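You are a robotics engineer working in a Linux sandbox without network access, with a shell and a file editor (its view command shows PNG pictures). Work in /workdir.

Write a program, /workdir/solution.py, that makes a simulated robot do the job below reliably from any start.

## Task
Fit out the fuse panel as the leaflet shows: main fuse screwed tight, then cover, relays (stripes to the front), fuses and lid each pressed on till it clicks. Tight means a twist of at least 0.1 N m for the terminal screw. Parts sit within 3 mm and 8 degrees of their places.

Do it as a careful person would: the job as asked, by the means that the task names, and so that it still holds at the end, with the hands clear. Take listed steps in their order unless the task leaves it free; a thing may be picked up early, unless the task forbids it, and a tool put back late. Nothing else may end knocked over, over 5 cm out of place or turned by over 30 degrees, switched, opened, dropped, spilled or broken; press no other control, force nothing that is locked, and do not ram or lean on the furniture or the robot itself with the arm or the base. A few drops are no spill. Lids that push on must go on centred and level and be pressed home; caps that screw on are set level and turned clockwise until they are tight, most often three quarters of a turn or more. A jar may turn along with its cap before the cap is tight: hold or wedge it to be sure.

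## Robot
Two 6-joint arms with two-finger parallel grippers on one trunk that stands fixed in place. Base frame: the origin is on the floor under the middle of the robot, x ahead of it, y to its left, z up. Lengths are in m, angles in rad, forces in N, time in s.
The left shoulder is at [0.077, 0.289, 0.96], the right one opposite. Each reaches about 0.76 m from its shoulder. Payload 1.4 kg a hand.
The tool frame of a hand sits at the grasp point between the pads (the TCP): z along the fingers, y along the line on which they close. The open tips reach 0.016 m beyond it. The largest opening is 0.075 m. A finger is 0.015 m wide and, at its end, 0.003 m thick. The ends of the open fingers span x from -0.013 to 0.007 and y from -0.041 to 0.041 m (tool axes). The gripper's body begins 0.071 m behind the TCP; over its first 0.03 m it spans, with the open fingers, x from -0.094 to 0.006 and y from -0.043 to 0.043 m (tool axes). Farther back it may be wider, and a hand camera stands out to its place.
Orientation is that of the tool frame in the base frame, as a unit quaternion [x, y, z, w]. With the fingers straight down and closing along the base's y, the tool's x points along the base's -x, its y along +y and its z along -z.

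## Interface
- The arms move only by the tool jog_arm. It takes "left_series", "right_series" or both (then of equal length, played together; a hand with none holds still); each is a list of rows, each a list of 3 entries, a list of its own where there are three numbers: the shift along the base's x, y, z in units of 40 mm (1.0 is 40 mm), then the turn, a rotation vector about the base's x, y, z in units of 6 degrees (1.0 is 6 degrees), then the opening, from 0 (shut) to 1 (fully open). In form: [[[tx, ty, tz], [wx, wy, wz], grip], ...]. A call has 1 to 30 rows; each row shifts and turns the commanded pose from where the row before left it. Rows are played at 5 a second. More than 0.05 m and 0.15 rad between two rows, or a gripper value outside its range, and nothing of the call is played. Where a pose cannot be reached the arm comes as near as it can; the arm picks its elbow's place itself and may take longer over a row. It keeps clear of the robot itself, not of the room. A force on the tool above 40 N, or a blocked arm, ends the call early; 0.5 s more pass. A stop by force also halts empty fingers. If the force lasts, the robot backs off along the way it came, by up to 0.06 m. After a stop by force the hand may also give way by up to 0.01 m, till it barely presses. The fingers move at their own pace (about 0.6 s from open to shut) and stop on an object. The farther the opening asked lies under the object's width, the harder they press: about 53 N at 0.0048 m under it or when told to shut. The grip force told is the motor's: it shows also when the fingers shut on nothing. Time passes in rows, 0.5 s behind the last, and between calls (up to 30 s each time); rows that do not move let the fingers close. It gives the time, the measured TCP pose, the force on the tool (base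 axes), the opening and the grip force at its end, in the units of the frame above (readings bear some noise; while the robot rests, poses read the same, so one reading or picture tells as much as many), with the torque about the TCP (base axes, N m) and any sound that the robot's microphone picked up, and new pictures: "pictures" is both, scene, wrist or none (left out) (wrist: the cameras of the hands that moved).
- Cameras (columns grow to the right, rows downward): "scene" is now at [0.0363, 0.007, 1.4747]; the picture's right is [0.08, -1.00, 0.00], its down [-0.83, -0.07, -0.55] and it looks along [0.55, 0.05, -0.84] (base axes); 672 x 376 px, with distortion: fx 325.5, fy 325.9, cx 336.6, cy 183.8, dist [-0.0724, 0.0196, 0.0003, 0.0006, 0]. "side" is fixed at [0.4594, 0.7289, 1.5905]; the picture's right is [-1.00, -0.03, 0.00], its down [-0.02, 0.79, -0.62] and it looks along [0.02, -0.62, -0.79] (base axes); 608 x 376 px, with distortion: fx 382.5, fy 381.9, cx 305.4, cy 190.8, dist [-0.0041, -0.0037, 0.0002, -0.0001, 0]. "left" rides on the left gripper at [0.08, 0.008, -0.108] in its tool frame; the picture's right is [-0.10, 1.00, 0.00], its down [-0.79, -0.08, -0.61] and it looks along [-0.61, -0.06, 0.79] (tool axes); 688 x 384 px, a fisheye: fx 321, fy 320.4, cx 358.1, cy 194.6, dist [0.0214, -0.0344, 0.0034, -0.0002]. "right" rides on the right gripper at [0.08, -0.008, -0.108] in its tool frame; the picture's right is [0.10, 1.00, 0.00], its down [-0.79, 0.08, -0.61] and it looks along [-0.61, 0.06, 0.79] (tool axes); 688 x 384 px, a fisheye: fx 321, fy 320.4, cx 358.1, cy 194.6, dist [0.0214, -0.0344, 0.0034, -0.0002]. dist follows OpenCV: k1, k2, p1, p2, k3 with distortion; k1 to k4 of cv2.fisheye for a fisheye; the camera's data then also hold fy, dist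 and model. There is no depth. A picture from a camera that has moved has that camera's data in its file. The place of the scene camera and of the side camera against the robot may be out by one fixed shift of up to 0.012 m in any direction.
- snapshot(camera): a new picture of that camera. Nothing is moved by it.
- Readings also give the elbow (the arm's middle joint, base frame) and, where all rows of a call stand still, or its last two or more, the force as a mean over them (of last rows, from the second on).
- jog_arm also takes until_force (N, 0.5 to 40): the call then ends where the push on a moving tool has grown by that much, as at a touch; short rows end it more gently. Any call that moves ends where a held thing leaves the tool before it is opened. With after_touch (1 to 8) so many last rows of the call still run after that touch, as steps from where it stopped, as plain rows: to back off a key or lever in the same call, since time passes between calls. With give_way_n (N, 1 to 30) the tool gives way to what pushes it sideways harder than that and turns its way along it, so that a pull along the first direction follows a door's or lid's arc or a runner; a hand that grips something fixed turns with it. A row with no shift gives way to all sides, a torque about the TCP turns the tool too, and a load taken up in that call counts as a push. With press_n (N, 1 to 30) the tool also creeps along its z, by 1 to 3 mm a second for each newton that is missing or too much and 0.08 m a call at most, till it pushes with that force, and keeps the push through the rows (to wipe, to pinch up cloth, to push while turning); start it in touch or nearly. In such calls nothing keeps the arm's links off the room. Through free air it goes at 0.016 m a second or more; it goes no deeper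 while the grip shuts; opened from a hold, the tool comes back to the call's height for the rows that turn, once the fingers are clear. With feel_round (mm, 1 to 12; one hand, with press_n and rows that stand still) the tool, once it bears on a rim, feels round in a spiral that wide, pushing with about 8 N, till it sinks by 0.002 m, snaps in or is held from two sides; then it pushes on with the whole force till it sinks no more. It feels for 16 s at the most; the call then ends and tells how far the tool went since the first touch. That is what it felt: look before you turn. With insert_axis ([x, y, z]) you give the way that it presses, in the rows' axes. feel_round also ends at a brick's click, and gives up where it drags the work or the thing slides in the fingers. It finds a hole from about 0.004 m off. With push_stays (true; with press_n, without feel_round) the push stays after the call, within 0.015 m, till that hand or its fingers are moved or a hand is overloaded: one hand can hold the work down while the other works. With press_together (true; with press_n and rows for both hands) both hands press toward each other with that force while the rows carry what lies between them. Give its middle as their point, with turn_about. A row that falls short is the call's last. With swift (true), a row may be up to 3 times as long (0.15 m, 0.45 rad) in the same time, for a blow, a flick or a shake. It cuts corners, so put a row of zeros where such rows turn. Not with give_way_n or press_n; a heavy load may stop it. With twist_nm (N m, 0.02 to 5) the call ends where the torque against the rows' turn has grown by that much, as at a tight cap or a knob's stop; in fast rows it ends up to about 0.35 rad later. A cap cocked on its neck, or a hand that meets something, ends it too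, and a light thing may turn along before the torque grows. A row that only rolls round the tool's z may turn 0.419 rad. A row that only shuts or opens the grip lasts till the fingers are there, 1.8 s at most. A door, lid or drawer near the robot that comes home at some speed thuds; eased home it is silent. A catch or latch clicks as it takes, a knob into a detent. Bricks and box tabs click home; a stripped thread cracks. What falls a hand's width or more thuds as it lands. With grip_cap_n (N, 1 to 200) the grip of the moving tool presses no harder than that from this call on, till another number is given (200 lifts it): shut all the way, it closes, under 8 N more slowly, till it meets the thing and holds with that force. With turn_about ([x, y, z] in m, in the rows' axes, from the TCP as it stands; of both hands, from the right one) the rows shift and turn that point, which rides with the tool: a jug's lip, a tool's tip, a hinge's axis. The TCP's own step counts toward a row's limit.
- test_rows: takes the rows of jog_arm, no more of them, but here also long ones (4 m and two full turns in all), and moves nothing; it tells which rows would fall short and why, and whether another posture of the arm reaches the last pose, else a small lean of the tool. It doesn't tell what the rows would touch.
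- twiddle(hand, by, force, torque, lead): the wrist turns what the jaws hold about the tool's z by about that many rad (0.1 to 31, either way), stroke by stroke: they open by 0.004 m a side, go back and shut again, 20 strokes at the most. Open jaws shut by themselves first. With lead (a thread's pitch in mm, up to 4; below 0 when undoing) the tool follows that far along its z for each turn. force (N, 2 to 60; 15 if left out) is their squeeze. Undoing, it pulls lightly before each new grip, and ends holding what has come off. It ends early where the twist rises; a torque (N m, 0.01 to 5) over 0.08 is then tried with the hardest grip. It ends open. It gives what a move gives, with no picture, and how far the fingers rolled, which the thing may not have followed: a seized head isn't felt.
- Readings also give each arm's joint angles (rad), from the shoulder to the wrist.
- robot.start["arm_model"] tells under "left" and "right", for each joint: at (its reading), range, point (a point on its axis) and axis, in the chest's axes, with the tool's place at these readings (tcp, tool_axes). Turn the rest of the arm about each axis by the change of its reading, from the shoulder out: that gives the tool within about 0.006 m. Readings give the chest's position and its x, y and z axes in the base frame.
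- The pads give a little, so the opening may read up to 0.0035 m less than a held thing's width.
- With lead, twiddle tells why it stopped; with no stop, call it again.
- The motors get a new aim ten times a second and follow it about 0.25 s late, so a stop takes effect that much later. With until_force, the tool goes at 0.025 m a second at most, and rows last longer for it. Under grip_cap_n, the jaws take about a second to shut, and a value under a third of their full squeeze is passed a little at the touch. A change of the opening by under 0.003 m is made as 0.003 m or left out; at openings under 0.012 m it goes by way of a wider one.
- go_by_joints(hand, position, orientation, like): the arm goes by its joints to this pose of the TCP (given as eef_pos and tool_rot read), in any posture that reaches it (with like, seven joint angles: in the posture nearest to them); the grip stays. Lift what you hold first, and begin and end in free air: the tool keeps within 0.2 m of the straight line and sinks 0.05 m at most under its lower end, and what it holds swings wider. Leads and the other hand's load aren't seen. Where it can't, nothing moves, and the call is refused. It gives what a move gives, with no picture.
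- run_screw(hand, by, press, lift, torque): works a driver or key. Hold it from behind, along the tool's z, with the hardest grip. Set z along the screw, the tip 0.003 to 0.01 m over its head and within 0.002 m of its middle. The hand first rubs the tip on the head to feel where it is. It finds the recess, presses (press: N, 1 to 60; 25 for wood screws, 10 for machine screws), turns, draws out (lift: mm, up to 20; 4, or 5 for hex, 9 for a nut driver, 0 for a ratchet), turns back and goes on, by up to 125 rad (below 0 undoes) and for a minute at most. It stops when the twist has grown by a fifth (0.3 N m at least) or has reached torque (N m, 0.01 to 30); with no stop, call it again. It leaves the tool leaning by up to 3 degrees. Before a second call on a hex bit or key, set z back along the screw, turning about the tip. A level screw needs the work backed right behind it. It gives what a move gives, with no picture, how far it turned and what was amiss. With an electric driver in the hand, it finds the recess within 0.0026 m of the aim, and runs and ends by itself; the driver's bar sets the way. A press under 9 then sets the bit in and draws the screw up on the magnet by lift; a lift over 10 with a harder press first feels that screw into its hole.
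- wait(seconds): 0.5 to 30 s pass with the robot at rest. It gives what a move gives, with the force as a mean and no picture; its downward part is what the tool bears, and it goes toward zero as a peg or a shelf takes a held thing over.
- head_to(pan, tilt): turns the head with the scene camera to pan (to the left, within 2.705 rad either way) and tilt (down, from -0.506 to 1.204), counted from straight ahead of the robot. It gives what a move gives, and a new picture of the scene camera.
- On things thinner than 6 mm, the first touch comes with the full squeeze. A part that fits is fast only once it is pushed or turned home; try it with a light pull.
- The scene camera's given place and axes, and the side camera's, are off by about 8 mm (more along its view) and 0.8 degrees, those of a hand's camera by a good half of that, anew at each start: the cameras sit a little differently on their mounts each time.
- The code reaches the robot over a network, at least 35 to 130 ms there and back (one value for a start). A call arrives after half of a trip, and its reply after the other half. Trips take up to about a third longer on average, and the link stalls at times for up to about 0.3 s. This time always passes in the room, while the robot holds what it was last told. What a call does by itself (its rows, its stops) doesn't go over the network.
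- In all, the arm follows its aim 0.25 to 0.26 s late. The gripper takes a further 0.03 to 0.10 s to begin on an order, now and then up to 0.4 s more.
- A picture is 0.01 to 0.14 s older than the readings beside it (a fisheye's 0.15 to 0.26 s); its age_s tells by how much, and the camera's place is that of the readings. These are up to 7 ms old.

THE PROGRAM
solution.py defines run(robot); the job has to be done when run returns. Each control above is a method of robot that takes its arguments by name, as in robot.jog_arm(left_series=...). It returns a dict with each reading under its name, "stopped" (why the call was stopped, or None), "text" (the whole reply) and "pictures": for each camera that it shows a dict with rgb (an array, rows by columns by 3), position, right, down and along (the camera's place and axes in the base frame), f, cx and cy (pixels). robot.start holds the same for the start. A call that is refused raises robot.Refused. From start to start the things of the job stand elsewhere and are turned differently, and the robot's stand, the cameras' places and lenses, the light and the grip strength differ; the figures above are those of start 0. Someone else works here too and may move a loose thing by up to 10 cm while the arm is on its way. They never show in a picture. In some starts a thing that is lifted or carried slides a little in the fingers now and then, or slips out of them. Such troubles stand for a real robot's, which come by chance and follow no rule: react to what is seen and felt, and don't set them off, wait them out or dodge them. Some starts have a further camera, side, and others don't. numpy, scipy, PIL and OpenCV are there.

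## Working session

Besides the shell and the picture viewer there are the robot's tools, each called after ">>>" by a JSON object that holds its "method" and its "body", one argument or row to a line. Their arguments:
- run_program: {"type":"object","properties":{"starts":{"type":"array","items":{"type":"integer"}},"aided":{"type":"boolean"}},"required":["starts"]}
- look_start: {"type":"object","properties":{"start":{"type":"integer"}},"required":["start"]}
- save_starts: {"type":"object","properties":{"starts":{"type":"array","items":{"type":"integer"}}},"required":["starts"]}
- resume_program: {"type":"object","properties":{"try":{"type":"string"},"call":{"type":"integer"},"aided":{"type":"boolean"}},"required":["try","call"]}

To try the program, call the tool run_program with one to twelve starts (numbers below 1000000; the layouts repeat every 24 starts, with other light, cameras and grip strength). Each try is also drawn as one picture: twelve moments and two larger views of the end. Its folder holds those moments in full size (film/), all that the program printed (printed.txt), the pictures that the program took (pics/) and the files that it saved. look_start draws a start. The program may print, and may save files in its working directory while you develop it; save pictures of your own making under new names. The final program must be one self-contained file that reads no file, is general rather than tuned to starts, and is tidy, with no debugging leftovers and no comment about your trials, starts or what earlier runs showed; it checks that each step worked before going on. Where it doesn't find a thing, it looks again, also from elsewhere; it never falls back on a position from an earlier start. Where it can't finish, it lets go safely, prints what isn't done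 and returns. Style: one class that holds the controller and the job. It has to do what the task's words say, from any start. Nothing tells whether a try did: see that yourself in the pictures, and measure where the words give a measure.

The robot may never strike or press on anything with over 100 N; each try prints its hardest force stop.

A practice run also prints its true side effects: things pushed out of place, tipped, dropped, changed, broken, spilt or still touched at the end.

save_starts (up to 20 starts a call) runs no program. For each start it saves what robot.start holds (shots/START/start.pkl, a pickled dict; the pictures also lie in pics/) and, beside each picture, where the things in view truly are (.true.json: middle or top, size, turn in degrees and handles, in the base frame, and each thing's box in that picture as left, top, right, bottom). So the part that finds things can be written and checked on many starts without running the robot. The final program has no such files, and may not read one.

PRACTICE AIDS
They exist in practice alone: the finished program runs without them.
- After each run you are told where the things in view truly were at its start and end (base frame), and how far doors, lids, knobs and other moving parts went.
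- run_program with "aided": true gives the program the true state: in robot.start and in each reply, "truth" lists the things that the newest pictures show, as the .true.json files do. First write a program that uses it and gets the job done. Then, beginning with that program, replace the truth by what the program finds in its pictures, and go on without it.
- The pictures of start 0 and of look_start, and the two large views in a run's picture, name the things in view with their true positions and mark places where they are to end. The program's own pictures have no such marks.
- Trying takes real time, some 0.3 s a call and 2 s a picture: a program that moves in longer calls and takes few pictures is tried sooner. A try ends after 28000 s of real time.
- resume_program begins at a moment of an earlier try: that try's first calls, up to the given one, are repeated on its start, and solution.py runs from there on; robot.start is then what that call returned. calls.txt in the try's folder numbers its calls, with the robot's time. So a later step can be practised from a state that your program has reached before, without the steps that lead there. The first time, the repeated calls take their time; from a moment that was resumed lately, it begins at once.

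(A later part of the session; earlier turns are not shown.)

```bash
cd /workdir; sed -n 280,460p dev/job.py
```

```text
            self.play(hand, [], 6, grip_cap_n=5)
            self.force(hand, "gently")
        self.play(hand, [], 1, grip_cap_n=200)
        self.force(hand, "shut")
        if not plan.widths[0] < self.opening(hand) < plan.widths[1]:
            self.set_opening(hand, plan.opening)
            raise Trouble(f"the fingers did not shut on the {name}")
        # The pads centre and square the thing; along them it stays as it was met.
        off = gap(np.eye(4), inverse(self.pose(name) @ plan.grasp) @ self.tool(hand))
        self.note("hold", name, off[:3] / MM, off[3:] / DEG)
        self.things[name].home = self.things[name].on, self.things[name].at
        self.things[name].on = hand
        self.things[name].at = inverse(plan.hold @ nudged(np.eye(4), off * (1, 0, 1, 0, 1, 0)))
        self.move(hand, raised(self.tool(hand), size.entry + 6 * MM), 8 * MM, trim=1)
        self.check_grip(hand)
        return True

    def holding(self, hand, pose, force=0.0):
        """The aim that puts the held thing at pose and pushes it down with force."""
        at = self.held(hand).at
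        return pushing(hand, self.as_read(hand, pose @ inverse(at)), at[:3, 3], (0, 0, -force))

    def height(self, hand, seat):
        """How far the held thing is over its seat."""
        off = gap(np.eye(4), inverse(seat) @ self.pose(self.held(hand).name))
        self.note("off seat", off[:3] / MM, off[3:] / DEG, "F", np.array(self.now[f"{hand}_contact_force"]), self.now["t"])
        return off[2]

    def line_up(self, hand, root, seat, heights):
        """Brings the held thing over a seat on root, nearer and nearer, looking at both each time."""
        name = self.held(hand).name
        for k, height in enumerate(heights):
            goal = raised(self.pose(root) @ seat, height) @ inverse(self.things[name].at)
            if k == 0 and np.linalg.norm(gap(self.tool(hand), goal)[:2]) > 0.01:
                self.travel(hand, goal, look=True)
            else:
                self.move(hand, goal, 0.01, look=True)
            self.sight(hand, root)
            self.check_hold(hand)
            self.height(hand, self.pose(root) @ seat)
        return self.pose(root) @ seat

    def seen_off(self, hand, root, place):
        """The held thing's shift from place as the camera shows it: under load the readings are no guide."""
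        local = self.local[hand]
        self.sight(hand, root, learn=False)
        self.height(hand, self.pose(root) @ place)
        off, self.local[hand] = (inverse(self.pose(root) @ place) @ self.pose(self.held(hand).name))[:3, 3], local
        return off

    def enter(self, hand, root, seat):
        """Lowers the held thing into its seat on root. Where it meets the rim, it is lifted and tried at the next likely spot."""
        name = self.held(hand).name
        size = kind(name)
        spots = np.mgrid[-3:3.1:0.25, -3:3.1:0.25].reshape(2, -1).T * MM
        odds = (1 + (spots ** 2).sum(1) / MM ** 2) ** -2
        for attempt in range(3):
            place = self.line_up(hand, root, seat, (size.hover, size.entry + 3.5 * MM)[attempt > 0:])
            self.trim(hand, 0.6)
            lead = np.zeros(2)
            for peck in range(6):
                spot = spots[odds.argmax()]
                rim = raised(place @ flat(*(spot + lead)), size.entry)
                rows = [(6, 0), (6, 0), (3.5, 0)] * (peck > 0) + [(1.5, 0), (-0.5, 0), (-2.5, 0), (-2.5, 3), (-2.5, 6)]
                self.play(hand, [self.holding(hand, raised(rim, height * MM), force) for height, force in rows], look=True)
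                off = self.seen_off(hand, root, seat)
                self.note("peck", spot / MM, lead / MM, off / MM, self.held_truth(hand))
                if off[2] < size.entry - 1.4 * MM:
                    return self.pose(root) @ seat
                odds *= 1 - 0.9 * np.exp(-(np.linalg.norm(spots - off[:2], axis=1) / (0.7 * MM)) ** 4)
                lead += np.clip(0.7 * (spot - off[:2]), -MM, MM)
            self.play(hand, [self.holding(hand, raised(rim, 8 * MM))])
        raise Trouble(f"the {name} does not go into its place")

    def release(self, hand, on, pose, look=False):
        name = self.held(hand).name
        self.attach(name, on, pose)
        self.set_opening(hand, min(self.opening(hand) + (6.5 if kind(name) is KINDS["screw"] else 10) * MM, FULL_OPENING))
        self.move(hand, raised(self.tool(hand), kind(name).depth + 8 * MM), 0.01, trim=1, look=look)

    def set_down(self, hand, on, at):
        """Puts the held thing on the table, or into a holder."""
        thing = self.held(hand)
        if on is None:
            self.travel(hand, raised(at, 0.02) @ inverse(thing.at))
            self.check_grip(hand)
            self.move(hand, raised(at, -5 * MM) @ inverse(thing.at), 4 * MM, until_force=7)
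            self.height(hand, at)
            self.trim(hand, 1)
            thing.found = False
        else:
            if thing.name == "driver":
                top = flat(z=32.7 * MM) @ at @ flat(14 * MM)
                self.line_up(hand, on, top, (0.015,))
                self.feel_tip(hand, on, top)
            place = self.enter(hand, on, at)
            heights = np.linspace(kind(thing.name).entry - 5 * MM, -MM, 5)
            self.play(hand, [self.holding(hand, raised(place, height)) for height in heights], until_force=12)
            if self.height(hand, place) > 5 * MM:
                raise Trouble(f"the {thing.name} sticks in the {on}")
        self.release(hand, on, self.pose(on) @ at)

    def fetch(self, name, seats):
        """Takes the thing so that it can go on one of the panel's seats, and tells on which."""
        thing = self.things[name]
        if thing.on in SIDE:
            return thing.on, max(seats, key=lambda seat: self.reachable(thing.on, self.pose("panel") @ seat @ inverse(thing.at)))
        seats = [self.pose("panel") @ seat for seat in seats]
        if thing.lost:
            raise Trouble(f"the {name} is lost")
        for _ in range(6):
            if not self.things[self.root(name)].found:
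                self.overlook(self.root(name))
            plan = self.plan(name, self.pose(name), seats)
            if plan and self.pick(name, plan):
                return plan.hand, inverse(self.pose("panel")) @ plan.seat
            if plan is None:
                plan, holder = self.plan_stopover(name, seats), thing.on if name.startswith("relay") else None
                if plan is None:
                    break
                at = inverse(self.pose(holder)) @ plan.seat
                if self.pick(name, plan):
                    self.set_down(plan.hand, holder, at)
        raise Trouble(f"no grasp takes the {name} to its place")

    def press(self, hand, aim, point, limit):
        """Pushes down with a point of the tool, harder and harder, until a click is heard or the force is at its limit."""
        for force in range(14, 90, 7):
            stopped = self.clicked or self.play(hand, [pushing(hand, aim, point, (0, 0, -f)) for f in (force - 4, force)], 1)
            self.force(hand, f"press {force}")
            if stopped or self.clicked or self.now[f"{hand}_contact_force"][2] > limit:
                break
        self.play(hand, [aim])

    def press_with_tips(self, hand, name):
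        """Presses on the top of a thing with shut fingers until it clicks."""
        tool, top = self.tool(hand), self.pose(name) @ flat(z=kind(name).top)
        top = flat(*top[:3, 3]) @ pinch(0, 0, heading_of(tool), np.arccos(-tool[2, 2]))
        self.grip[hand] = 0.0
        self.move(hand, raised(top, 0.014), trim=1, still=3, look=True)
        self.locate(self.wrist_view(hand), "panel", [name])
        self.move(hand, raised(top, 2 * MM), 4 * MM)
        self.press(hand, self.as_read(hand, top), CORNER, 35)
        self.move(hand, raised(top, 0.025), 0.01, trim=0)

    def click_in(self, name, seats):
        hand, seat = self.fetch(name, seats)
        size, self.clicked = kind(name), False
        place = self.enter(hand, "panel", seat)
        self.play(hand, [self.holding(hand, raised(place, height), 4) for height in np.linspace(size.entry - 5 * MM, 0, 4)])
        self.press(hand, self.holding(hand, place), self.things[name].at[:3, 3], 27)
        if not self.clicked and self.seen_off(hand, "panel", seat)[2] > size.entry - 1.4 * MM:
            raise Trouble(f"the {name} is not in its place")
        self.release(hand, "panel", place)
        if not self.clicked:
            self.press_with_tips(hand, name)
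        if not self.clicked:
            raise Trouble(f"the {name} did not click")
        self.things[name].fast = True

    # ------------------------------------------------------------ the main fuse and its screws
    def lay_main_fuse(self):
        hand, seat = self.fetch("main fuse", both_ways(0, -113, 14.3))
        self.release(hand, "panel", self.enter(hand, "panel", seat), look=True)
        view = self.sight(hand, "panel")
        self.fit_part(view, "main fuse", spread(np.array([2, 2, 1.5]), np.array([3, 3, 3])))

    def start_screw(self, name, post):
        hand, seat = self.fetch(name, [raised(post, THREAD) @ flat(yaw=yaw * DEG) for yaw in range(0, 360, 15)])
        place = self.enter(hand, "panel", seat)
        self.play(hand, [self.holding(hand, raised(place, height * MM)) for height in (1, -1)])
        boxes, at = self.obstacles(), self.things[name].at
        turned = list(itertools.takewhile(
            lambda pose: self.reachable(hand, pose @ inverse(at)) > 0.05 and self.clearance(hand, [pose @ inverse(at)], 0.016, boxes) > 0,
            (place @ flat(yaw=-yaw * DEG) for yaw in range(8, 57, 8))))
        self.note("start turn", len(turned) * 8)
        self.play(hand, [self.holding(hand, raised(pose, -1.5 * MM)) for pose in turned], 1)
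        self.height(hand, place)
        self.release(hand, "panel", place, look=True)
        self.sight(hand, "panel")
        self.seen_rise(hand, post)
```

```bash
cd /workdir; cat dev/models.py; cat dev/hook.py; cat tmp/dry.py; cat tmp/t40.py; cat brief.sh tight.sh last.sh
```

```text
from core import *


# ---------------------------------------------------------------- the things of the job (sizes in mm)
PLATE = TABLE + 30 * MM


def panel_model():
    marks = [patch_marks(box((x + dx - 4.1, x + dx + 4.1), (y - 0.9, y + 0.9), 0))
             for y in (112, 81, 50, 19) for x in (24, -24) for dx in (8.2, -8.2)]
    marks += [patch_marks(box((x + dx - a, x + dx + a), (y + dy - b, y + dy + b), 0))
              for y in (-24, -70) for x in (24, -24)
              for dx, dy, a, b in ((7.9, 0, 0.9, 3.3), (-8, 0, 3.3, 0.9), (0, 8.4, 3.3, 0.9), (0, -8.4, 3.3, 0.9))]
    posts = [box(x, (-123.8, -102.1), (0, 14.3)) for x in ((15.9, 36.8), (-36.8, -15.9))]
    rims = [box(sorted(side * np.array(x)), y, (14.4, 17)) for side in (1, -1) for x, y in
            (((15.9, 36.8), (-123.8, -121.4)), ((15.9, 36.8), (-104.5, -102.1)), ((34.4, 36.8), (-123.8, -102.1)))]
    spots = painted("grey", box(100, (-98, 132), 0), (4, 9, 1), 2) + painted("dark", box(115, 279, (-9, -9)), (2, 9, 1))
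    spots += painted("dark", box(90, 279, (-9, -9)), (4, 2, 1))
    spots += [spot for post in posts for spot in painted("yellow", post, (2, 2, 2), 0.5, 4 * MM)]
    return model([box(117.4, 281.2, (-28.1, -8.4)), *posts], marks + [patch_marks(box(104, 268, 0), -1)],
                 [box(104, 268, (-8.4, 0)), *rims], spots)


def rack_model(length):
    top = box(99.5, length - 10, (12, 26))
    return model([box(109.3, length, (0, 12)), top],
                 spots=painted("wood", top, (2, 6, 1), 1, 2 * MM) + painted("wood", top, (5, 2, 1), 1, 2 * MM))


def fuse_model(colour):
    return model([box(27.2, 7.6, (0.2, 18.4)), box(28.8, 8.7, (18.4, 21.3))], plain=[box(24.4, 1, (-12.5, 0))],
                 spots=painted(colour, box(27.2, 7.6, (1, 21.8)), (3, 2, 2), 0.5))


def relay_model(colour):
    body = box(27.5, 27.5, (1.3, 25.5))
    return model([body], [patch_marks(box((-11.8, -7.4), 23.2, (26, 26)))], [box(22, 18, (-11, 1.3))],
                 painted(colour, box((-6, 13), 26, (26, 26)), (3, 3, 1)))


def main_fuse_model():
    body = box(27.8, 18.6, (-3.8, 10.5))
    return model([body, box((13.9, 34), 16.2, (0, 1)), box((-34, -13.9), 16.2, (0, 1))],
                 [ring_marks(x, 0, 1, 3.3, 0) for x in (25.5, -25.5)], spots=painted("purple", body, (4, 3, 2), 2))


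def tray_model():
    board = box(89.6, (-80, 29.5), (0, 12))
    rests = [box(x, 27.4, (12, 20)) for x in ((16.1, 23.7), (-23.7, -16.1))]
    return model([board, box(79.2, (-71.9, -44.1), (12, 17.8)), *rests],
                 spots=painted("wood", board, (2, 6, 1), 1, 2 * MM) + painted("wood", board, (5, 2, 1), 1, 2 * MM))


def screw_model():
    return model(plain=[box(9, 9, (0, 4.5)), box(5, 5, (-11.5, 0))])


def cover_model():
    body = box(81, 28.8, (0, 29.3))
    return model([body], spots=painted("red", body, (6, 3, 2)))


def lid_model():
    handle = box(12.3, 69.4, (46.3, 63.9))
    spots = painted("slate", box(12.3, 69.4, (60, 60)), (2, 6, 1), 2) + painted("tint", box(0, 110, (60, 60)), (1, 2, 1))
    spots += painted("tint", box(90, 240, (46, 46)), (4, 6, 1)) + painted("table", box(170, 330, (25, 25)), (2, 5, 1))
    return model([handle], [box_marks(box(111, 275, (0, 46.3)))], spots=spots, shell=[box(111, 275, (0, 46.3))])


def stand_model():
    return model([box(47.8, 47.8, (0, 38.7))], spots=painted("dark", box(36, 36, (5, 36)), (3, 3, 2)))


def driver_model():
    handle = round_marks(((43, 23), (45.5, 26.5), (48, 26.5), (51.3, 23.4), (55, 23.9), (59, 26.7), (63.8, 30.1), (68.6, 31.2),
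                          (74.4, 31.8), (86.5, 32.2), (89, 30.7), (91.8, 24.6), (94.5, 12)), 2.7)
    shaft = round_marks(((1.5, 3.4), (4, 5.9), (40, 5.9)), 2)
    seams = [np.c_[ring[:, :3], ring[:, 9:], np.tile((0, 0, -1), (len(ring), 1))] for ring in (handle[29, ::2], shaft[9, ::5])]
    cores = [box(24, 24, (63, 91)), box(30, 13, (66, 89)), box(13, 30, (66, 89)), box(18, 18, (43, 63)), box(4.1, 4.1, (4, 43))]
    return model(marks=seams, plain=cores, shell=[box(32, 32, (43, 95)), box(2, 2, (0, 4))],
                 contour=np.vstack([*handle, *shaft])[:, :9], spots=painted("red", box(16, 16, (92, 92)), (3, 3, 1), 2))


def leaflet_model():
    sheet = joined((frame(rotation=turn((0, 22 * DEG, 0))), model(plain=[box((0, 60), 440, (0, 340))])))
    sheet.spots = painted("white", box((5, 5), 410, 0), (1, 12, 1)) + painted("table", box((-12, -12), 410, 0), (1, 12, 1))
    sheet.spots += painted("white", box((20, 70), 415, 0), (3, 2, 1), 0.5) + painted("table", box((0, 50), 480, 0), (3, 2, 1), 0.5)
    return sheet
import sys, os, pickle, time, traceback
from viz import *
from job import kind
np.set_printoptions(linewidth=220,suppress=True,precision=2,floatmode='fixed')
class Spy:
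    def __init__(s,robot,owner): s._r=robot; s.start=robot.start; s.Refused=robot.Refused; s.n=0; s.owner=owner
    def __getattr__(s,k):
        f=getattr(s._r,k)
        def g(**kw):
            r=f(**kw)
            if k!='test_rows': s.n+=1
            s.owner.called(k,kw,r); return r
        return g
def fmt(w):
    if isinstance(w,(float,np.floating)): return f'{w:.2f}' if abs(w)>=0.1 or w==0 else f'{w:.4f}'
    return str(w)
class Debug:
    verbose=True
    def begin(s,robot):
        s.robot=Spy(robot,s); s.views=0; s.truth={}; s.tag=''; s.t0=time.time()
    def note(s,*w):
        with open('dbg.txt','a') as f: print(f'[{s.robot.n}]',*[fmt(x) for x in w],file=f)
    def called(s,k,kw,r):
        extra=[l for l in r['text'].split('\n') if not l.startswith(('left_','right_','chest','head','t:','truth')) and 'joints allow' not in l and l.strip()]
        if extra or r.get('stopped'): s.note('   <<',k,r.get('t'),r.get('stopped') or '',' | '.join(extra)[:400])
        for t in r.get('truth') or []: s.truth[(t['name'],)]=t
        s.last_truth=r.get('truth') or getattr(s,'last_truth',[])
        with open('replies.pkl','ab') as f: pickle.dump((s.robot.n,k,kw,{a:b for a,b in r.items() if a!='pictures'}),f)
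    def wrist_view(s,hand):
        v=super().wrist_view(hand); v.n=s.robot.n
        os.makedirs('v',exist_ok=True)
        pic=dict(s.now['pictures'][hand]); 
        pickle.dump((hand,dict(s.now,pictures={hand:pic}),s.state()),open(f'v/{v.n:04d}.pkl','wb'))
        return v
    def shown(s,view,part,pose,blockers=()):
        if not hasattr(view,'im'): view.im=up(view,2,1.15)
        if len(part.marks): draw(view.im,view,part,pose,2,blockers=blockers)
        os.makedirs('v',exist_ok=True)
        cv2.imwrite(f'v/{getattr(view,"n",s.robot.n):04d}.jpg',(view.im[::-1,::-1] if view.fisheye else view.im)[:,:,::-1],[1,88])
    def state(s):
        d={k:v for k,v in s.__dict__.items() if k not in('robot','now','things','t0')}
        d['things']={k:{a:b for a,b in t.__dict__.items() if a!='model'} for k,t in s.things.items()}
        return d
    def restore(s,d):
        d=dict(d); T=d.pop('things'); s.__dict__.update(d)
        for k,t in T.items():
            if k=='screwdriver': k='stand'; t=dict(t,name=k)
            s.things[k].__dict__.update(t)
    def checkpoint(s,name):
        pickle.dump((s.robot.n,s.state()),open(f'ck_{name}.pkl','wb')); s.note('CHECKPOINT',name,'call',s.robot.n,'t',s.now['t'],'real',time.time()-s.t0)
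    def resume(s,run,name):
        n,d=pickle.load(open(f'/workdir/runs/{run}/ck_{name}.pkl','rb')); d.pop('truth',None); s.restore(d); s.robot.n=n
    def tell(s,*names):
        for t in s.last_truth:
            if any(n in t['name'] for n in names): s.note('   truth',t['name'],t['centre'],'yaw',t['yaw'],'tilt',t['tilt'],t['foot_top_z'])
    def force(s,hand,label=''):
        r=s.now; T=inverse(s.pose('panel'))@s.tool(hand)
        s.note(label,'t',r['t'],'tip',carry(T,[0,0,0.016])*1e3,'F',np.array(r.get(hand+'_mean force',r[hand+'_contact_force'])),'M',np.array(r[hand+'_ft_torque']),'open',r[hand+'_opening']*1e3,r[hand+'_finger_force'])
    def screw_truth(s): return [(t['yaw'],t['foot_top_z'][1]) for t in s.last_truth if 'terminal screw' in t['name'] and t['centre'][2]>0.775]
    def held_truth(s,hand):
        th=s.held(hand); P=s.pose(th.name); c=carry(P,[0,0,(kind(th.name).top+kind(th.name).foot)/2]); w=th.name.split()[0]
        T=[t for t in s.last_truth if w in t['name'] and (w!='fuse' or t['name'].endswith(' fuse'))]
        if not T: return ''
        t=min(T,key=lambda t:np.linalg.norm(t['centre']-c)); return ('truth-est',np.array(t['centre'])*1e3-c*1e3,'tilt',t['tilt'],'est',round(np.arccos(min(P[2,2],1))/DEG,1))
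from off import *
import sys,time
L=pickle.load(open('layouts.pkl','rb'))
def mean_pose(T,word,z,dyaw=90,off=(0,0)):
    t=[t for t in T if word(t['name'])]
    return t
def setup(n):
    st=pickle.load(open(f'../shots/{n}/start.pkl','rb')); s=X(SimpleNamespace(start=st)); s.verbose=False
    s.errors={h:np.zeros(18) for h in SIDE}; s.learnt=set(SIDE)
    T=L[n]['truth']; at=L[n]['at']
    def one(name): return next((t for t in T if t['name']==name),None)
    fs=np.mean([t['centre'][:2] for t in T if t['name'].endswith(' fuse') and t['name']!='main fuse'],0)-at['fuse rack'][:2,3]
    rs=np.mean([t['centre'][:2] for t in T if t['name'].endswith('relay')],0)-at['relay rack'][:2,3]
    ms=np.array(one('main fuse')['centre'][:2])-at['tray'][:2,3]
    for k,a in at.items():
        o={'fuse rack':fs,'relay rack':rs,'lid':fs,'screwdriver':rs}.get(k,(fs+rs+ms)/3)
        s.things['stand' if k=='screwdriver' else k].at=flat(*o)@a
    miss=[]
    for name,key in (('cover','terminal cover'),('lid','fuse panel lid'),('stand','stubby screwdriver'),('tray','main fuse')):
        t=one(key)
        if t: s.things[name].at=flat(*t['centre'][:2],TABLE,wrap((t['yaw']+90+(16.7 if name=='stand' else 0))*DEG,np.pi))
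    if n==18: s.things['panel'].at=flat(0.51,0.02,PLATE); s.things['leaflet'].at=flat(0.73,0,TABLE); s.things['stand'].at=flat(0.45,-0.38,TABLE)
    if n==21: s.things['panel'].at=flat(0.465,-0.02,PLATE); s.things['leaflet'].at=flat(0.70,0,TABLE)
    if n in (15,21,23): s.things['lid'].at=flat(s.things['panel'].at[0,3]+0.09,s.things['panel'].at[1,3]+0.34,TABLE)
    if n in (14,15): s.things['leaflet'].at=flat(0.235)@s.things['panel'].at@flat(z=-0.03)
    for t in s.things.values(): t.found=True
    return s,miss
def topview(s,hands=(),k=0.55):
    im=np.full((int(700*k),int(1200*k),3),235,np.uint8)
    def px(P): P=np.atleast_2d(P); return np.round(np.c_[(0.6-P[:,1])*1000*k,(0.95-P[:,0])*1000*k]).astype(np.int32)
    for h in SIDE:
        for r in (0.5,0.6,0.7): cv2.circle(im,tuple(px(arm_base(h))[0].tolist()),int(r*1000*k),(200,200,200),1)
    for pose,c in s.obstacles():
        cv2.polylines(im,[cv2.convexHull(px(carry(pose,np.array(np.meshgrid(*c.T)).reshape(3,-1).T)))],True,(0,0,0),1)
    for T,o,col in hands:
        for p in px(carry(T,hand_points(o)[0])): cv2.circle(im,tuple(p.tolist()),1,col,-1)
    return im
if __name__=='__main__':
  for n in map(int,sys.argv[1:]) if len(sys.argv)>1 else range(24):
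    s,miss=setup(n); out=[]; t0=time.time()
    def fetch(name,seats):
        seats=[s.pose('panel')@x for x in seats]; p=s.plan(name,s.pose(name),seats); tag=''
        if not p:
            q=s.plan_stopover(name,seats)
            if q: s.attach(name,None,q.seat); p=s.plan(name,s.pose(name),seats); tag=f'*[{q.tilt/DEG:.0f},{q.skew/DEG:.0f},m{q.margin:.2f},{q.seat[0,3]:.2f},{q.seat[1,3]:.2f}]'
        out.append(f'{name[0]}{tag}{p.hand[0].upper()}{p.tilt/DEG:.0f}' if p else f'!!{name}({len(list(s.grasps(name,s.pose(name))))})')
        s.attach(name,'panel',p.seat if p else seats[0]); s.things[name].fast=True
    s.click_in=fetch
    fetch("main fuse", [flat(0, -113 * MM, 14.3 * MM, yaw) for yaw in (0, np.pi)])
    for k,post in enumerate(POSTS): fetch(f'screw {k}',[raised(post, THREAD) @ flat(yaw=yaw * DEG) for yaw in range(0, 360, 15)])
    s.things['stand'].found=True
    s.pick=lambda name,p: setattr(s.things['driver'],'lost',True) or out.append(f'D{p.hand[0].upper()}{p.tilt/DEG:.0f}:'+'/'.join(f'{np.ptp(s.stroke_room(p.hand,inverse(p.grasp),post))/DEG:.0f}' for post in POSTS))
    try: s.fetch_driver()
    except Trouble as e:
        if not s.things['driver'].lost: out.append('!!driver')
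    for k,(label,f) in enumerate(s.steps()):
        if k>=8: f()
    print(n,' '.join(out),miss,f'{time.time()-t0:.0f}s',flush=True)
from dry import *
for n in (19,1,4):
    s,_=setup(n); name='main fuse'; pose=s.pose(name); boxes=s.obstacles([name])
    G=s.grasps(name,pose,range(21,64,3),(0,45,-45,56,-56,67,-67),(0,))
    for o in G[:14]:
        row=[]
        for D in (12,10,9,8):
            side=np.round(wrap(heading_of(o.grasp)-o.skew)/np.pi)
            g=flat(yaw=side*np.pi)@pinch(0.0105-D*MM,MM,o.skew,o.tilt); T=pose@g
            pts,room=hand_points(o.opening); d=distances(carry(T,pts),boxes)-room; k=d.argmin(); row.append(f'{d[k]/MM:5.1f}@{np.round(pts[k]/MM).astype(int)}')
        print(n,o.hand,f'tilt {o.tilt/DEG:.0f} skew {o.skew/DEG:.0f} m {o.margin:.2f}',*row)
#!/bin/bash
# brief.sh [run-glob] : short form of dbg.txt
d=$(ls -d /workdir/runs/${1:-}* | tail -1); echo $d
grep -E "=====|TROUBLE|FAILED|MOVED|SLID|peck|pick|<<|Error|File|strokes|turned" $d/dbg.txt | cut -c1-${2:-170}
#!/bin/bash
d=$(ls -d /workdir/runs/${1:-}* | tail -1); python3 - $d <<'P'
import sys,re
out=[];prev=None
for l in open(sys.argv[1]+'/dbg.txt'):
    if re.search(r'=====.*(tight|driver)|TROUBLE|SLID|FELT|Error|File|strokes|lifted|\] twist',l): out.append('\n'+l.strip()[:150]+'\n')
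    m=re.search(r'hover (\d+) \[(.*?)\] tilt \S+ (.*)',l)
    if m:
        T=eval(m[3]); e=[float(x) for x in m[2].split()]
        if prev and len(prev)==len(T): d=max(((a[0]-b[0]+5)%360-5 for a,b in zip(prev,T))); 
        else: d=0
        prev=T; out.append(f'{d:.0f}°' + ('!' if max(map(abs,e))>2 else '')+' ')
    m=re.search(r'\] rise (\S+)',l)
    if m: out.append(f'r{float(m[1]):.1f} ')
    m=re.search(r'turned (\S+) twist (\S+) (\S+)',l)
    if m: out.append(f'h{float(m[3]):.1f}| ')
print(''.join(out).replace('\n\n','\n'))
P
#!/bin/bash
d=$(ls -d /workdir/runs/* | tail -1); echo $d; cat $d/dbg.txt
```

```bash
cd /workdir; cat dev/core.py
```

```text
import contextlib
import itertools
from functools import partial
from types import SimpleNamespace

import cv2
import numpy as np
from scipy.optimize import linear_sum_assignment
from scipy.spatial import ConvexHull
from scipy.spatial.transform import Rotation

MM = 1e-3
DEG = np.pi / 180
TABLE = 0.740
SIDE = {"right": 1, "left": -1}


# ---------------------------------------------------------------- rigid motions
def turn(vector):
    return cv2.Rodrigues(np.asarray(vector, float))[0]


def frame(position=(0, 0, 0), rotation=None):
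    pose = np.eye(4)
    pose[:3, 3] = position
    if rotation is not None:
        pose[:3, :3] = rotation
    return pose


def flat(x=0.0, y=0.0, z=0.0, yaw=0.0):
    return frame((x, y, z), turn((0, 0, yaw)))


def inverse(pose):
    return frame(-pose[:3, :3].T @ pose[:3, 3], pose[:3, :3].T)


def carry(pose, points):
    return np.asarray(points, float) @ pose[:3, :3].T + pose[:3, 3]


def yaw_of(pose):
    return np.arctan2(pose[1, 0] - pose[0, 1], pose[0, 0] + pose[1, 1])


def wrap(angle, period=2 * np.pi):
    return (angle + period / 2) % period - period / 2


def nudged(pose, step):
    """The pose shifted by step[:3] and turned about its own origin by step[3:], in base axes."""
    return frame(pose[:3, 3] + step[:3], turn(step[3:]) @ pose[:3, :3])


def gap(start, end):
    """The step that nudges start into end."""
    rotation = Rotation.from_matrix(end[:3, :3] @ start[:3, :3].T).as_rotvec()
    return np.r_[end[:3, 3] - start[:3, 3], rotation]


def lever(origin, point):
    """Turns a nudge about origin into the same motion as a nudge about point."""
    matrix = np.eye(6)
    matrix[:3, 3:] = np.cross(np.eye(3), point - origin).T
    return matrix


def spread(shift, angle, axes=np.eye(3)):
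    """The covariance of a nudge, from its sizes in mm and degrees along the given axes."""
    both = np.kron(np.eye(2), axes)
    return both @ np.diag(np.r_[np.ones(3) * shift * MM, np.ones(3) * angle * DEG] ** 2) @ both.T


def raised(pose, height):
    return flat(z=height) @ pose


def leaning(position, yaw=0.0, tilt=0.0):
    """A tool pose with a level closing line whose fingers lean by tilt toward the heading yaw."""
    return frame(position, turn((0, 0, yaw)) @ turn((0, np.pi - tilt, 0)))


# ---------------------------------------------------------------- the arm
UPPER_ARM, FOREARM, FOREARM_BEND, WRIST = 0.264, 0.25224, 0.2402, 0.0739
SHOULDER_OUT, TCP_IN_WRIST = 0.02, np.array([0.0442, 0.0, 0.1664])
JOINT_LOW = np.array([-2.5, -1.5, 0.42, -1.45, 0.1, -2.0])
JOINT_HIGH = np.array([2.9, 2.0, 3.0, 1.45, 3.04, 2.0])
STIFFNESS = np.array([300.0, 330.0, 300.0, 22.0, 18.0, 18.0])


def arm_base(hand):
    return np.array([0.06, -0.3 * SIDE[hand], 0.96])


def arm_chain(hand, q):
    """The tool pose, and a point and the axis of each of the six joints."""
    side = SIDE[hand]
    swing = turn((0, 0, side * q[0]))
    pitches = np.array([q[1], q[1] + q[2] - FOREARM_BEND, q[1] + q[2] + q[3]])
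    links = np.c_[np.sin(pitches), np.zeros(3), np.cos(pitches)] * [[UPPER_ARM], [FOREARM], [WRIST]]
    points = np.cumsum(np.vstack([(0, 0, 0), (SHOULDER_OUT, 0, 0), links, (0, 0, 0)]), axis=0)
    points = points @ swing.T + arm_base(hand)
    wrist = swing @ turn((0, pitches[2], 0))
    tool = wrist @ turn((side * (q[4] - np.pi / 2), 0, 0)) @ turn((0, 0, side * q[5]))
    axes = np.array([(0, 0, side), *[swing[:, 1]] * 3, side * wrist[:, 0], side * tool[:, 2]])
    return frame(points[5] + tool @ TCP_IN_WRIST, tool), points, axes


def arm_joints(hand, pose):
    """The joint angles for a tool pose. Beyond the arm's reach the elbow's angle falls under its limit."""
    side = SIDE[hand]
    wrist = pose[:3, 3] - pose[:3, :3] @ TCP_IN_WRIST - arm_base(hand)
    swing = np.arctan2(wrist[1], wrist[0])
    tool = turn((0, 0, -swing)) @ pose[:3, :3]
    pitch = np.arctan2(tool[0, 2], tool[2, 2]) % (2 * np.pi)
    out = np.hypot(wrist[0], wrist[1]) - SHOULDER_OUT - WRIST * np.sin(pitch)
    up = wrist[2] - WRIST * np.cos(pitch)
    cosine = (out ** 2 + up ** 2 - UPPER_ARM ** 2 - FOREARM ** 2) / (2 * UPPER_ARM * FOREARM)
    bend = np.arccos(np.clip(cosine, -1, 1)) - max(cosine - 1, 0)
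    shoulder = np.arctan2(out, up) - np.arctan2(FOREARM * np.sin(bend), UPPER_ARM + FOREARM * np.cos(bend))
    elbow = bend + FOREARM_BEND
    return np.array([side * swing, shoulder, elbow, pitch - shoulder - elbow,
                     np.pi / 2 - side * np.arcsin(np.clip(tool[1, 2], -1, 1)),
                     side * np.arctan2(tool[1, 0], tool[1, 1])])


def joint_margin(hand, pose):
    """How far, in rad, the joint that is nearest to its limit is from it."""
    q = arm_joints(hand, pose)
    return min((q - JOINT_LOW).min(), (JOINT_HIGH - q).min())


def pushing(hand, read, point, force):
    """The aim at which the soft arm, held at the pose read, pushes on point (in the tool's axes) with force."""
    q = arm_joints(hand, read)
    pose, points, axes = arm_chain(hand, q)
    torques = (axes * np.cross(carry(pose, point) - points, force)).sum(1)
    return arm_chain(hand, q + torques / STIFFNESS)[0] @ inverse(pose) @ read


def gravity_torques(pose, points, axes):
    centres = np.array([(points[1] + points[2]) / 2, (points[2] + points[3]) / 2, (points[3] + points[4]) / 2,
                        points[4], points[5] + 0.07 * pose[:3, 2]])
    masses = np.triu(np.tile([1.4, 1.0, 0.45, 0.4, 0.7], (6, 1)), -1)
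    levers = masses @ centres - masses.sum(1)[:, None] * points
    return 9.81 * (levers[:, 0] * axes[:, 1] - levers[:, 1] * axes[:, 0])


# What may be amiss between an arm's readings and its true pose: the shift and turn of its foot,
# the zero of each joint, and the sag of each joint per N m.
ARM_DOUBT = np.r_[[15 * MM] * 3, 0.3 * DEG, 0.3 * DEG, 1.0 * DEG,
                  np.array([1.0, 1.0, 1.0, 2.5, 2.0, 1.5]) * DEG, 1e-6, 0.001, 0.002, 0.008, 0.02, 1e-6]
ARM_GUESS = np.r_[np.zeros(12), 0, 0.0005, 0.0005, 0.008, 0.02, 0]


def true_tool(hand, read, errors):
    q = arm_joints(hand, read)
    pose, points, axes = arm_chain(hand, q)
    bent = arm_chain(hand, q + errors[6:12] + errors[12:18] * gravity_torques(pose, points, axes))[0]
    foot = frame(arm_base(hand))
    return nudged(foot, errors[:6]) @ inverse(foot) @ bent @ inverse(pose) @ read


# ---------------------------------------------------------------- cameras
def make_view(picture):
    axes = np.array([picture["right"], picture["down"], picture["along"]], float).T
    left, _, right = np.linalg.svd(axes)
    return SimpleNamespace(rgb=picture["rgb"].astype(np.float32), pose=frame(picture["position"], left @ right),
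                           focal=np.array([picture["f"], picture["fy"]]), dist=np.array(picture["dist"], float),
                           centre=np.array([picture["cx"], picture["cy"]]), fisheye=picture["model"] == "fisheye",
                           blockers=[])


def project(view, points):
    local = (points - view.pose[:3, 3]) @ view.pose[:3, :3]
    k = view.dist
    radius = np.hypot(local[..., 0], local[..., 1]) + 1e-12
    if view.fisheye:
        angle = np.minimum(np.arctan2(radius, local[..., 2]), 1.5)
        square = angle ** 2
        scale = angle * (1 + square * (k[0] + square * (k[1] + square * (k[2] + square * k[3])))) / radius
    else:
        tangent = np.minimum(radius / np.maximum(local[..., 2], 1e-6), 2.0)
        square = tangent ** 2
        scale = tangent * (1 + square * (k[0] + square * (k[1] + square * k[4]))) / radius
    return local[..., :2] * scale[..., None] * view.focal + view.centre


def in_picture(view, pixels, border=4):
    size = np.array(view.rgb.shape[1::-1])
    inside = np.all((pixels > border) & (pixels < size - 1 - border), axis=-1)
    if view.fisheye:
        inside &= np.linalg.norm((pixels - view.centre) / view.focal, axis=-1) < 0.98
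    return inside


def sample(image, pixels):
    pixels = pixels.astype(np.float32)
    return cv2.remap(image, pixels[..., 0], pixels[..., 1], cv2.INTER_LINEAR, borderMode=cv2.BORDER_REPLICATE)


# ---------------------------------------------------------------- models made of boxes
def box(x, y, z):
    """Corner to corner, from ranges in mm; a single number is a width about zero."""
    return np.array([(-v / 2, v / 2) if np.isscalar(v) else v for v in (x, y, z)], float).T * MM


def solid(pose, corners):
    """A box as the planes [normal, offset] that bound it."""
    normals = np.vstack([-pose[:3, :3].T, pose[:3, :3].T])
    return np.c_[normals, np.r_[-corners[0], corners[1]] + normals @ pose[:3, 3]]


def hidden(eye, points, solids, slack=0.6 * MM):
    """Which points lie behind one of the convex solids, seen from eye."""
    rays = points - eye
    end = 1 - slack / np.linalg.norm(rays, axis=1)
    covered = np.zeros(len(points), bool)
    for planes in solids:
        speed = rays @ planes[:, :3].T
        when = (planes[:, 3] - planes[:, :3] @ eye) / np.where(np.abs(speed) < 1e-12, 1e-12, speed)
        enter = np.where(speed < 0, when, 0).max(1)
        leave = np.where(speed >= 0, when, np.inf).min(1)
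        covered |= (enter < leave) & (enter < end)
    return covered


def line_marks(start, end, inward=(0, 0, 0), step=2 * MM, trim=0.8 * MM):
    """Rows of [point, tangent, direction to the darker side or zeros] along an edge."""
    length = np.linalg.norm(end - start)
    tangent = (end - start) / length
    count = int(np.clip((length - 2 * trim) / step, 1, 24))
    along = trim + (np.arange(count) + 0.5) / count * (length - 2 * trim)
    return np.c_[start + along[:, None] * tangent, np.tile(np.r_[tangent, inward], (count, 1))]


def box_marks(corners, foot=True):
    marks = []
    for axis in range(3):
        for first in (0, 1):
            for second in (0, 1):
                start = corners[0].copy()
                start[(axis + 1) % 3] = corners[first, (axis + 1) % 3]
                start[(axis + 2) % 3] = corners[second, (axis + 2) % 3]
                end = start.copy()
                end[axis] = corners[1, axis]
                if foot or end[2] > corners[0, 2]:
                    marks.append(line_marks(start, end))
    return np.vstack(marks)


def patch_marks(corners, dark=1):
    """The rim of a level rectangle that is darker (or, with -1, lighter) than what is round it."""
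    (x0, y0, _), (x1, y1, z) = corners
    rim = np.array([(x0, y0, z), (x1, y0, z), (x1, y1, z), (x0, y1, z)])
    inward = dark * np.array([(0, 1, 0), (-1, 0, 0), (0, -1, 0), (1, 0, 0)])
    return np.vstack([line_marks(rim[i], rim[(i + 1) % 4], inward[i], trim=0.5 * MM) for i in range(4)])


def ring_marks(x, y, z, radius, dark=1, count=12):
    angles = np.arange(count) * 2 * np.pi / count
    out = np.c_[np.cos(angles), np.sin(angles), np.zeros(count)]
    return np.c_[(np.array([x, y, z]) + radius * out) * MM, np.cross((0, 0, 1), out), -dark * out]


def painted(colour, corners, counts=(4, 2, 2), weight=1.0, inset=1.2 * MM):
    """Spots (colour, point, weight) spread through a box."""
    inset = np.minimum(inset, (corners[1] - corners[0]) / 2)
    lines = [np.linspace(high, low, n) for low, high, n in zip(corners[0] + inset, corners[1] - inset, counts)]
    points = np.stack(np.meshgrid(*lines), axis=-1).reshape(-1, 3)
    return [(colour, point, weight / len(points)) for point in points]


ROUND = 90


def round_marks(profile, power):
    """Marks all over a body whose section is a rounded square; profile holds rows of height and width in mm."""
    heights = np.arange(profile[0][0], profile[-1][0], 1.5)
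    angles = np.arange(ROUND) * 2 * np.pi / ROUND
    section = np.c_[np.cos(angles), np.sin(angles)]
    section /= np.linalg.norm(section, power, axis=1)[:, None]
    across = np.interp(heights, *np.transpose(profile))[:, None, None] / 2 * section
    points = np.dstack([across, np.repeat(heights[:, None], len(angles), 1)]) * MM
    up, around = np.gradient(points, axis=0), np.roll(points, -1, 1) - np.roll(points, 1, 1)
    return np.dstack([points, *(v / np.linalg.norm(v, axis=2)[..., None] for v in (up, np.cross(up, around), around))])


def model(boxes=(), marks=(), plain=(), spots=(), shell=(), contour=np.zeros((0, 9))):
    """Boxes whose edges show, further marks, boxes that only hide things, spots of colour,
    boxes that only fill space, and marks that show only where they lie on the outline."""
    rows = [box_marks(corners) for corners in boxes] + list(marks)
    return SimpleNamespace(marks=np.vstack(rows + [np.zeros((0, 9))]), contour=contour, spots=list(spots),
                           boxes=[(np.eye(4), corners) for corners in (*boxes, *plain)],
                           bulk=[(np.eye(4), corners) for corners in (*boxes, *plain, *shell)])


def joined(*placed):
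    """One model from (pose, model) pairs."""
    whole = model(spots=[(colour, carry(pose, point), weight) for pose, part in placed for colour, point, weight in part.spots])
    for pose, part in placed:
        for key in ("marks", "contour"):
            rows = (getattr(part, key).reshape(-1, 3) @ pose[:3, :3].T).reshape(-1, 9) + np.r_[pose[:3, 3], np.zeros(6)]
            setattr(whole, key, np.vstack([getattr(whole, key), rows]))
        for key in ("boxes", "bulk"):
            getattr(whole, key).extend((pose @ inner, corners) for inner, corners in getattr(part, key))
    return whole


def solids_of(part, pose, shrink=0.0):
    return [solid(pose @ inner, corners + [[shrink], [-shrink]]) for inner, corners in part.boxes]


def visible_marks(view, part, pose, blockers=()):
    rings = part.contour.reshape(-1, ROUND, 9)
    facing = ((rings[..., :3] - carry(inverse(pose), view.pose[:3, 3])) * rings[..., 6:]).sum(2) > 0
    marks = np.vstack([part.marks, rings[facing != np.roll(facing, 1, 1)] * np.repeat([1, 1, 0], 3)])
    points = carry(pose, marks[:, :3])
    shown = in_picture(view, project(view, points))
    solids = solids_of(part, pose, 0.1 * MM) + list(view.blockers) + list(blockers)
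    shown[shown] = ~hidden(view.pose[:3, 3], points[shown], solids)
    return marks[shown]


def edge_profiles(view, marks, pose, reach):
    """Across each mark: its pixel, its normal in the picture, and how much like an edge each half pixel is."""
    points = carry(pose, marks[:, :3])
    pixels = project(view, points)
    along = project(view, points + 1e-4 * marks[:, 3:6] @ pose[:3, :3].T) - pixels
    along /= np.linalg.norm(along, axis=1)[:, None] + 1e-12
    normals = along[:, ::-1] * [1, -1]
    darker = np.sign(((project(view, points + 1e-4 * marks[:, 6:] @ pose[:3, :3].T) - pixels) * normals).sum(1))
    offsets = np.arange(-2 * reach - 2, 2 * reach + 3) / 2
    line = pixels[:, None] + offsets[:, None] * normals[:, None]
    colours = sum(sample(view.rgb, line + shift * along[:, None]) for shift in (-1.2, 0, 1.2)) / 3
    change = (colours[:, 4:] - colours[:, :-4]) / (0.5 * (colours[:, 4:] + colours[:, :-4]).mean(2)[..., None] + 25)
    strength = np.where(darker[:, None] == 0, np.sqrt((change ** 2).mean(2)),
                        np.maximum(-darker[:, None] * change.mean(2), 0))
    return pixels, normals, offsets[2:-2], strength


def pixel_slopes(view, marks, pose, normals):
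    """How each mark moves along its normal with each of the six components of a nudge."""
    points = carry(pose, marks[:, :3])
    pixels = project(view, points)
    slopes = np.stack([((project(view, points + 1e-5 * axis) - pixels) * normals).sum(1) / 1e-5
                       for axis in np.eye(3)], axis=1)
    return np.c_[slopes, np.cross(points - pose[:3, 3], slopes)]


NARROW, WIDE = (5, 4, 3, 2, 2), (12, 9, 6, 4, 3, 2, 2)


def fit_edges(view, part, prior, doubt, blockers=(), start=None, reaches=NARROW):
    """The pose near prior (doubt: its 6 x 6 covariance) at which the model's edges lie on the picture's."""
    pose = prior if start is None else start
    stiffness = np.linalg.inv(doubt)
    result = SimpleNamespace(pose=pose, match=0.0, count=0, information=np.zeros((6, 6)))
    for reach in reaches:
        marks = visible_marks(view, part, pose, blockers)
        if len(marks) < 6:
            return result
        _, normals, offsets, strength = edge_profiles(view, marks, pose, reach)
        peaks = (strength[:, 1:-1] >= strength[:, :-2]) & (strength[:, 1:-1] > strength[:, 2:])
        liking = peaks * np.sqrt(strength[:, 1:-1]) * np.exp(-0.5 * (offsets[1:-1] / (0.8 * reach)) ** 2)
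        best, rows = liking.argmax(1) + 1, np.arange(len(marks))
        before, top, after = (strength[rows, best + k] for k in (-1, 0, 1))
        found = offsets[best] + 0.25 * (before - after) / np.minimum(before - 2 * top + after, -1e-9)
        trust = peaks.any(1) * np.clip((top - 0.03) / 0.12, 0, 1)
        slopes = pixel_slopes(view, marks, pose, normals)
        step, off_prior = np.zeros(6), gap(pose, prior)
        for width in (reach, reach / 2, reach / 4, reach / 4):
            weights = trust / (1 + ((found - slopes @ step) / width) ** 2) ** 2
            information = slopes.T @ (slopes * weights[:, None])
            step = np.linalg.solve(information + stiffness, slopes.T @ (weights * found) + stiffness @ off_prior)
        pose = nudged(pose, step)
        agree = (trust > 0.15) & (np.abs(found - slopes @ step) < 0.8)
        result = SimpleNamespace(pose=pose, match=agree.mean(), count=int(agree.sum()), information=information)
    return result


# ---------------------------------------------------------------- finding things by colour
# Hue and its width in degrees, then the ranges of saturation and brightness, all against the table's colour.
COLOURS = {
    "red": (31, 13, 0.35, 9, 0.15, 9), "orange": (57, 11, 0.45, 9, 0.2, 9), "yellow": (80, 12, 0.25, 9, 0.2, 9),
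    "green": (148, 35, 0.2, 9, 0.1, 9), "blue": (-102, 20, 0.25, 9, 0.15, 9), "purple": (-52, 28, 0.18, 9, 0.15, 9),
    "brown": (42, 20, 0.09, 0.7, 0.1, 0.85), "wood": (59, 22, 0.08, 0.42, 0.45, 9),
    "white": (-105, 60, 0.035, 0.22, 0.9, 9), "grey": (-105, 35, 0.07, 0.28, 0.75, 9),
    "slate": (-105, 45, 0.05, 0.3, 0.12, 0.72), "dark": (0, 1e4, -1, 0.45, 0.01, 0.66),
    "tint": (-120, 80, 0.008, 0.075, 0.6, 1.15), "table": (0, 1e4, -1, 0.04, 0.75, 1.35),
}


def table_colour(view):
    grid = np.stack(np.meshgrid(np.arange(0.3, 0.9, 0.01), np.arange(-0.55, 0.55, 0.01), TABLE), axis=-1)[:, :, 0]
    pixels = project(view, grid)
    colours = sample(view.rgb, pixels)[in_picture(view, pixels)] + 1
    green, blue = colours[:, 1] / colours[:, 0], colours[:, 2] / colours[:, 0]
    beige = (colours[:, 0] > 70) & (green > 0.83) & (green < 1.06) & (blue / green > 0.72) & (blue / green < 0.93)
    return np.median(colours[beige], axis=0) if beige.sum() > 20 else np.array([165.0, 152.0, 127.0])


def likeness(view, colour, rgb=None):
    """How well, from 0 to 1, each pixel of the picture (or each of the given colours) has the named colour."""
    ratio = ((view.rgb if rgb is None else rgb) + 2) / table_colour(view).astype(np.float32)
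    red, green, blue = np.moveaxis(ratio, -1, 0) / ratio.sum(-1)
    across, up = 1.5 * (red - green), 0.866 * (red + green - 2 * blue)
    hue, width, low, high, dim, bright = COLOURS[colour]
    strength, light = np.hypot(across, up), ratio.max(-1)
    inside = np.minimum.reduce([(strength - low) / (0.4 * abs(low)), (high - strength) / (0.4 * high),
                                (light - dim) / (0.3 * dim), (bright - light) / (0.3 * bright)])
    return np.clip(inside + 0.5, 0, 1) * np.exp(-(wrap(np.arctan2(up, across) / DEG - hue, 360) / width) ** 4)


def search(view, part, around, span, yaws, cell):
    """The level pose within span of around at which the part's spots meet their colours best, and how well."""
    radius = int(max(np.hypot(*point[:2]) for _, point, _ in part.spots) / cell) + 1
    steps = (np.ones(2) * span / cell).astype(int)
    xs, ys = (around[k, 3] + cell * np.arange(-n - radius, n + radius + 1) for k, n in enumerate(steps))
    spots = [(colour, round(point[2] + around[2, 3], 3), point, weight) for colour, point, weight in part.spots]
    images = {colour: likeness(view, colour).astype(np.float32) for colour in {spot[0] for spot in spots}}
    maps = {}
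    for height in {spot[1] for spot in spots}:
        grid = np.stack(np.meshgrid(xs, ys, height, indexing="ij"), axis=-1)[:, :, 0]
        pixels = project(view, grid)
        seen = in_picture(view, pixels) & (sample(view.shade, pixels) < 0.5)
        for colour in {spot[0] for spot in spots if spot[1] == height}:
            maps[colour, height] = np.where(seen, sample(images[colour], pixels), np.float32(0.3))
    best, pose = -1.0, around
    for yaw in yaws:
        score, rotation = np.zeros(2 * steps + 1, np.float32), turn((0, 0, yaw))
        for colour, height, point, weight in spots:
            i, j = radius + np.round(rotation[:2] @ point / cell).astype(int)
            score += np.float32(weight) * maps[colour, height][i:i + score.shape[0], j:j + score.shape[1]]
        score = cv2.GaussianBlur(score, (0, 0), 0.8)
        if score.max() > best:
            i, j = np.unravel_index(score.argmax(), score.shape)
            best, pose = score.max(), flat(xs[radius + i], ys[radius + j], around[2, 3], yaw)
    return pose, best / sum(spot[3] for spot in spots)


# ---------------------------------------------------------------- the hand
FULL_OPENING = 75 * MM
FINGER_PROFILE = [(16, -6, 2.7), (-11, -33, 7.4), (-45, -67, 21.5), (-60, -82, 25.0)]  # z, far x, thickness


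def finger_corners(opening, side, levels):
    return np.array([(x, side * (opening / MM / 2 + y), z) for z, far, thick in levels
                     for x in (6, far) for y in (0, thick)]) * MM


def finger_model(opening):
    """The outline of the fingers as the hand's camera sees it."""
    marks = []
    for side in (1, -1):
        tip, knee, shoulder, inner, heel, back = (
            np.array([x, side * (opening / MM / 2 + y), z]) * MM for x, y, z in
            ((6, 2.64, 16), (6, 7.35, -10.95), (6, 21.5, -45), (6, 0, 16), (-6, 0, 16), (-46, 1.75, -30)))
        marks += [line_marks(tip, knee, (0, -side, 0), 1.5 * MM, 1.5 * MM),
                  line_marks(knee, shoulder, (0, -side, 0), trim=1.5 * MM),
                  line_marks(heel, back, (0, side, 0), trim=2 * MM),
                  line_marks(inner, heel, (0, side, 0), 1.5 * MM, 1.5 * MM),
                  line_marks(inner, tip, (0, 0, -1), 0.6 * MM, 0.5 * MM)]
    return model(marks=marks)


def hand_hulls(opening):
    """The corners of the convex pieces that make up the fingers and the gripper's body."""
    fingers = [finger_corners(opening, side, FINGER_PROFILE[k:k + 2]) for side in (1, -1) for k in range(3)]
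    return fingers + [np.array([(x, y, z) for x in (-94, 10) for y in (-62, 62) for z in (-101, -57)]) * MM]


def hull_solid(points, grown=0.0):
    planes = np.unique(ConvexHull(points).equations.round(6), axis=0)
    return np.c_[planes[:, :3], grown - planes[:, 3]]


def hand_points(opening):
    """Points all over the fingers, the gripper, the wrist and the camera, and the room that each of them wants."""
    points = []
    for z in (17.3, 15, 12, 9, 6, 2, -3, -11, -22, -34, -45, -60):
        far, thick = (np.interp(-z, [-row[0] for row in FINGER_PROFILE], [row[k] for row in FINGER_PROFILE]) for k in (1, 2))
        points += [(x, side * (opening / MM / 2 + y), z) for side in (1, -1) for x in np.linspace(far, 6, 6)
                   for y in (0, thick)]
    points += [(x, y, z) for x in np.linspace(-94, 10, 5) for y in np.linspace(-62, 62, 6) for z in (-60, -100)]
    points += [(-44 + 46 * np.cos(a), 46 * np.sin(a), z) for a in np.arange(8) * np.pi / 4 for z in (-135, -170, -205)]
    points += [(x, y, z) for x, z in ((102, -122), (94, -111), (86, -100), (68, -112), (88, -134)) for y in (-18, 0, 18)]
    points += [(x, 0, -120) for x in (20, 35, 50, 65)]
    points = np.array(points) * MM
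    return points, np.clip((-points[:, 2] - 10 * MM) * 0.08, 0, 7 * MM)


def box_points(part):
    return np.array([carry(inner, point) for inner, corners in part.bulk
                     for _, point, _ in painted(None, corners, np.ceil((corners[1] - corners[0]) / 0.02).astype(int) + 1, inset=0)])


def distances(points, boxes):
    """How far each point is from the table and the nearest of the (pose, corners) boxes; below zero inside."""
    poses, corners = (np.array(column) for column in zip(*boxes))
    local = np.einsum("bpi,bij->bpj", points - poses[:, None, :3, 3], poses[:, :3, :3])
    outside = np.maximum(corners[:, None, 0] - local, local - corners[:, None, 1])
    away = np.linalg.norm(np.maximum(outside, 0), axis=2) + np.minimum(outside.max(2), 0)
    return np.minimum(away.min(0), points[:, 2] - TABLE)


def straight(start, end, step=0.03, angle=0.12):
    change = gap(start, end)
    count = int(max(np.linalg.norm(change[:3]) / step, np.linalg.norm(change[3:]) / angle)) + 1
    return [nudged(start, change * k / count) for k in range(1, count + 1)]


def within_limits(hand, pose):
    return np.clip(arm_joints(hand, pose), JOINT_LOW + 0.03, JOINT_HIGH - 0.03)


def swept(hand, start, end):
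    """The poses, a row apart, on the way along which all joints turn evenly."""
    first, last = within_limits(hand, start), within_limits(hand, end)
    for count in range(1, 200):
        poses = [arm_chain(hand, first + (last - first) * k / count)[0] for k in range(count + 1)]
        steps = np.array([gap(a, b) for a, b in zip(poses, poses[1:])])
        if np.linalg.norm(steps[:, :3], axis=1).max() < 0.036 and np.linalg.norm(steps[:, 3:], axis=1).max() < 0.125:
            return poses[1:]
```

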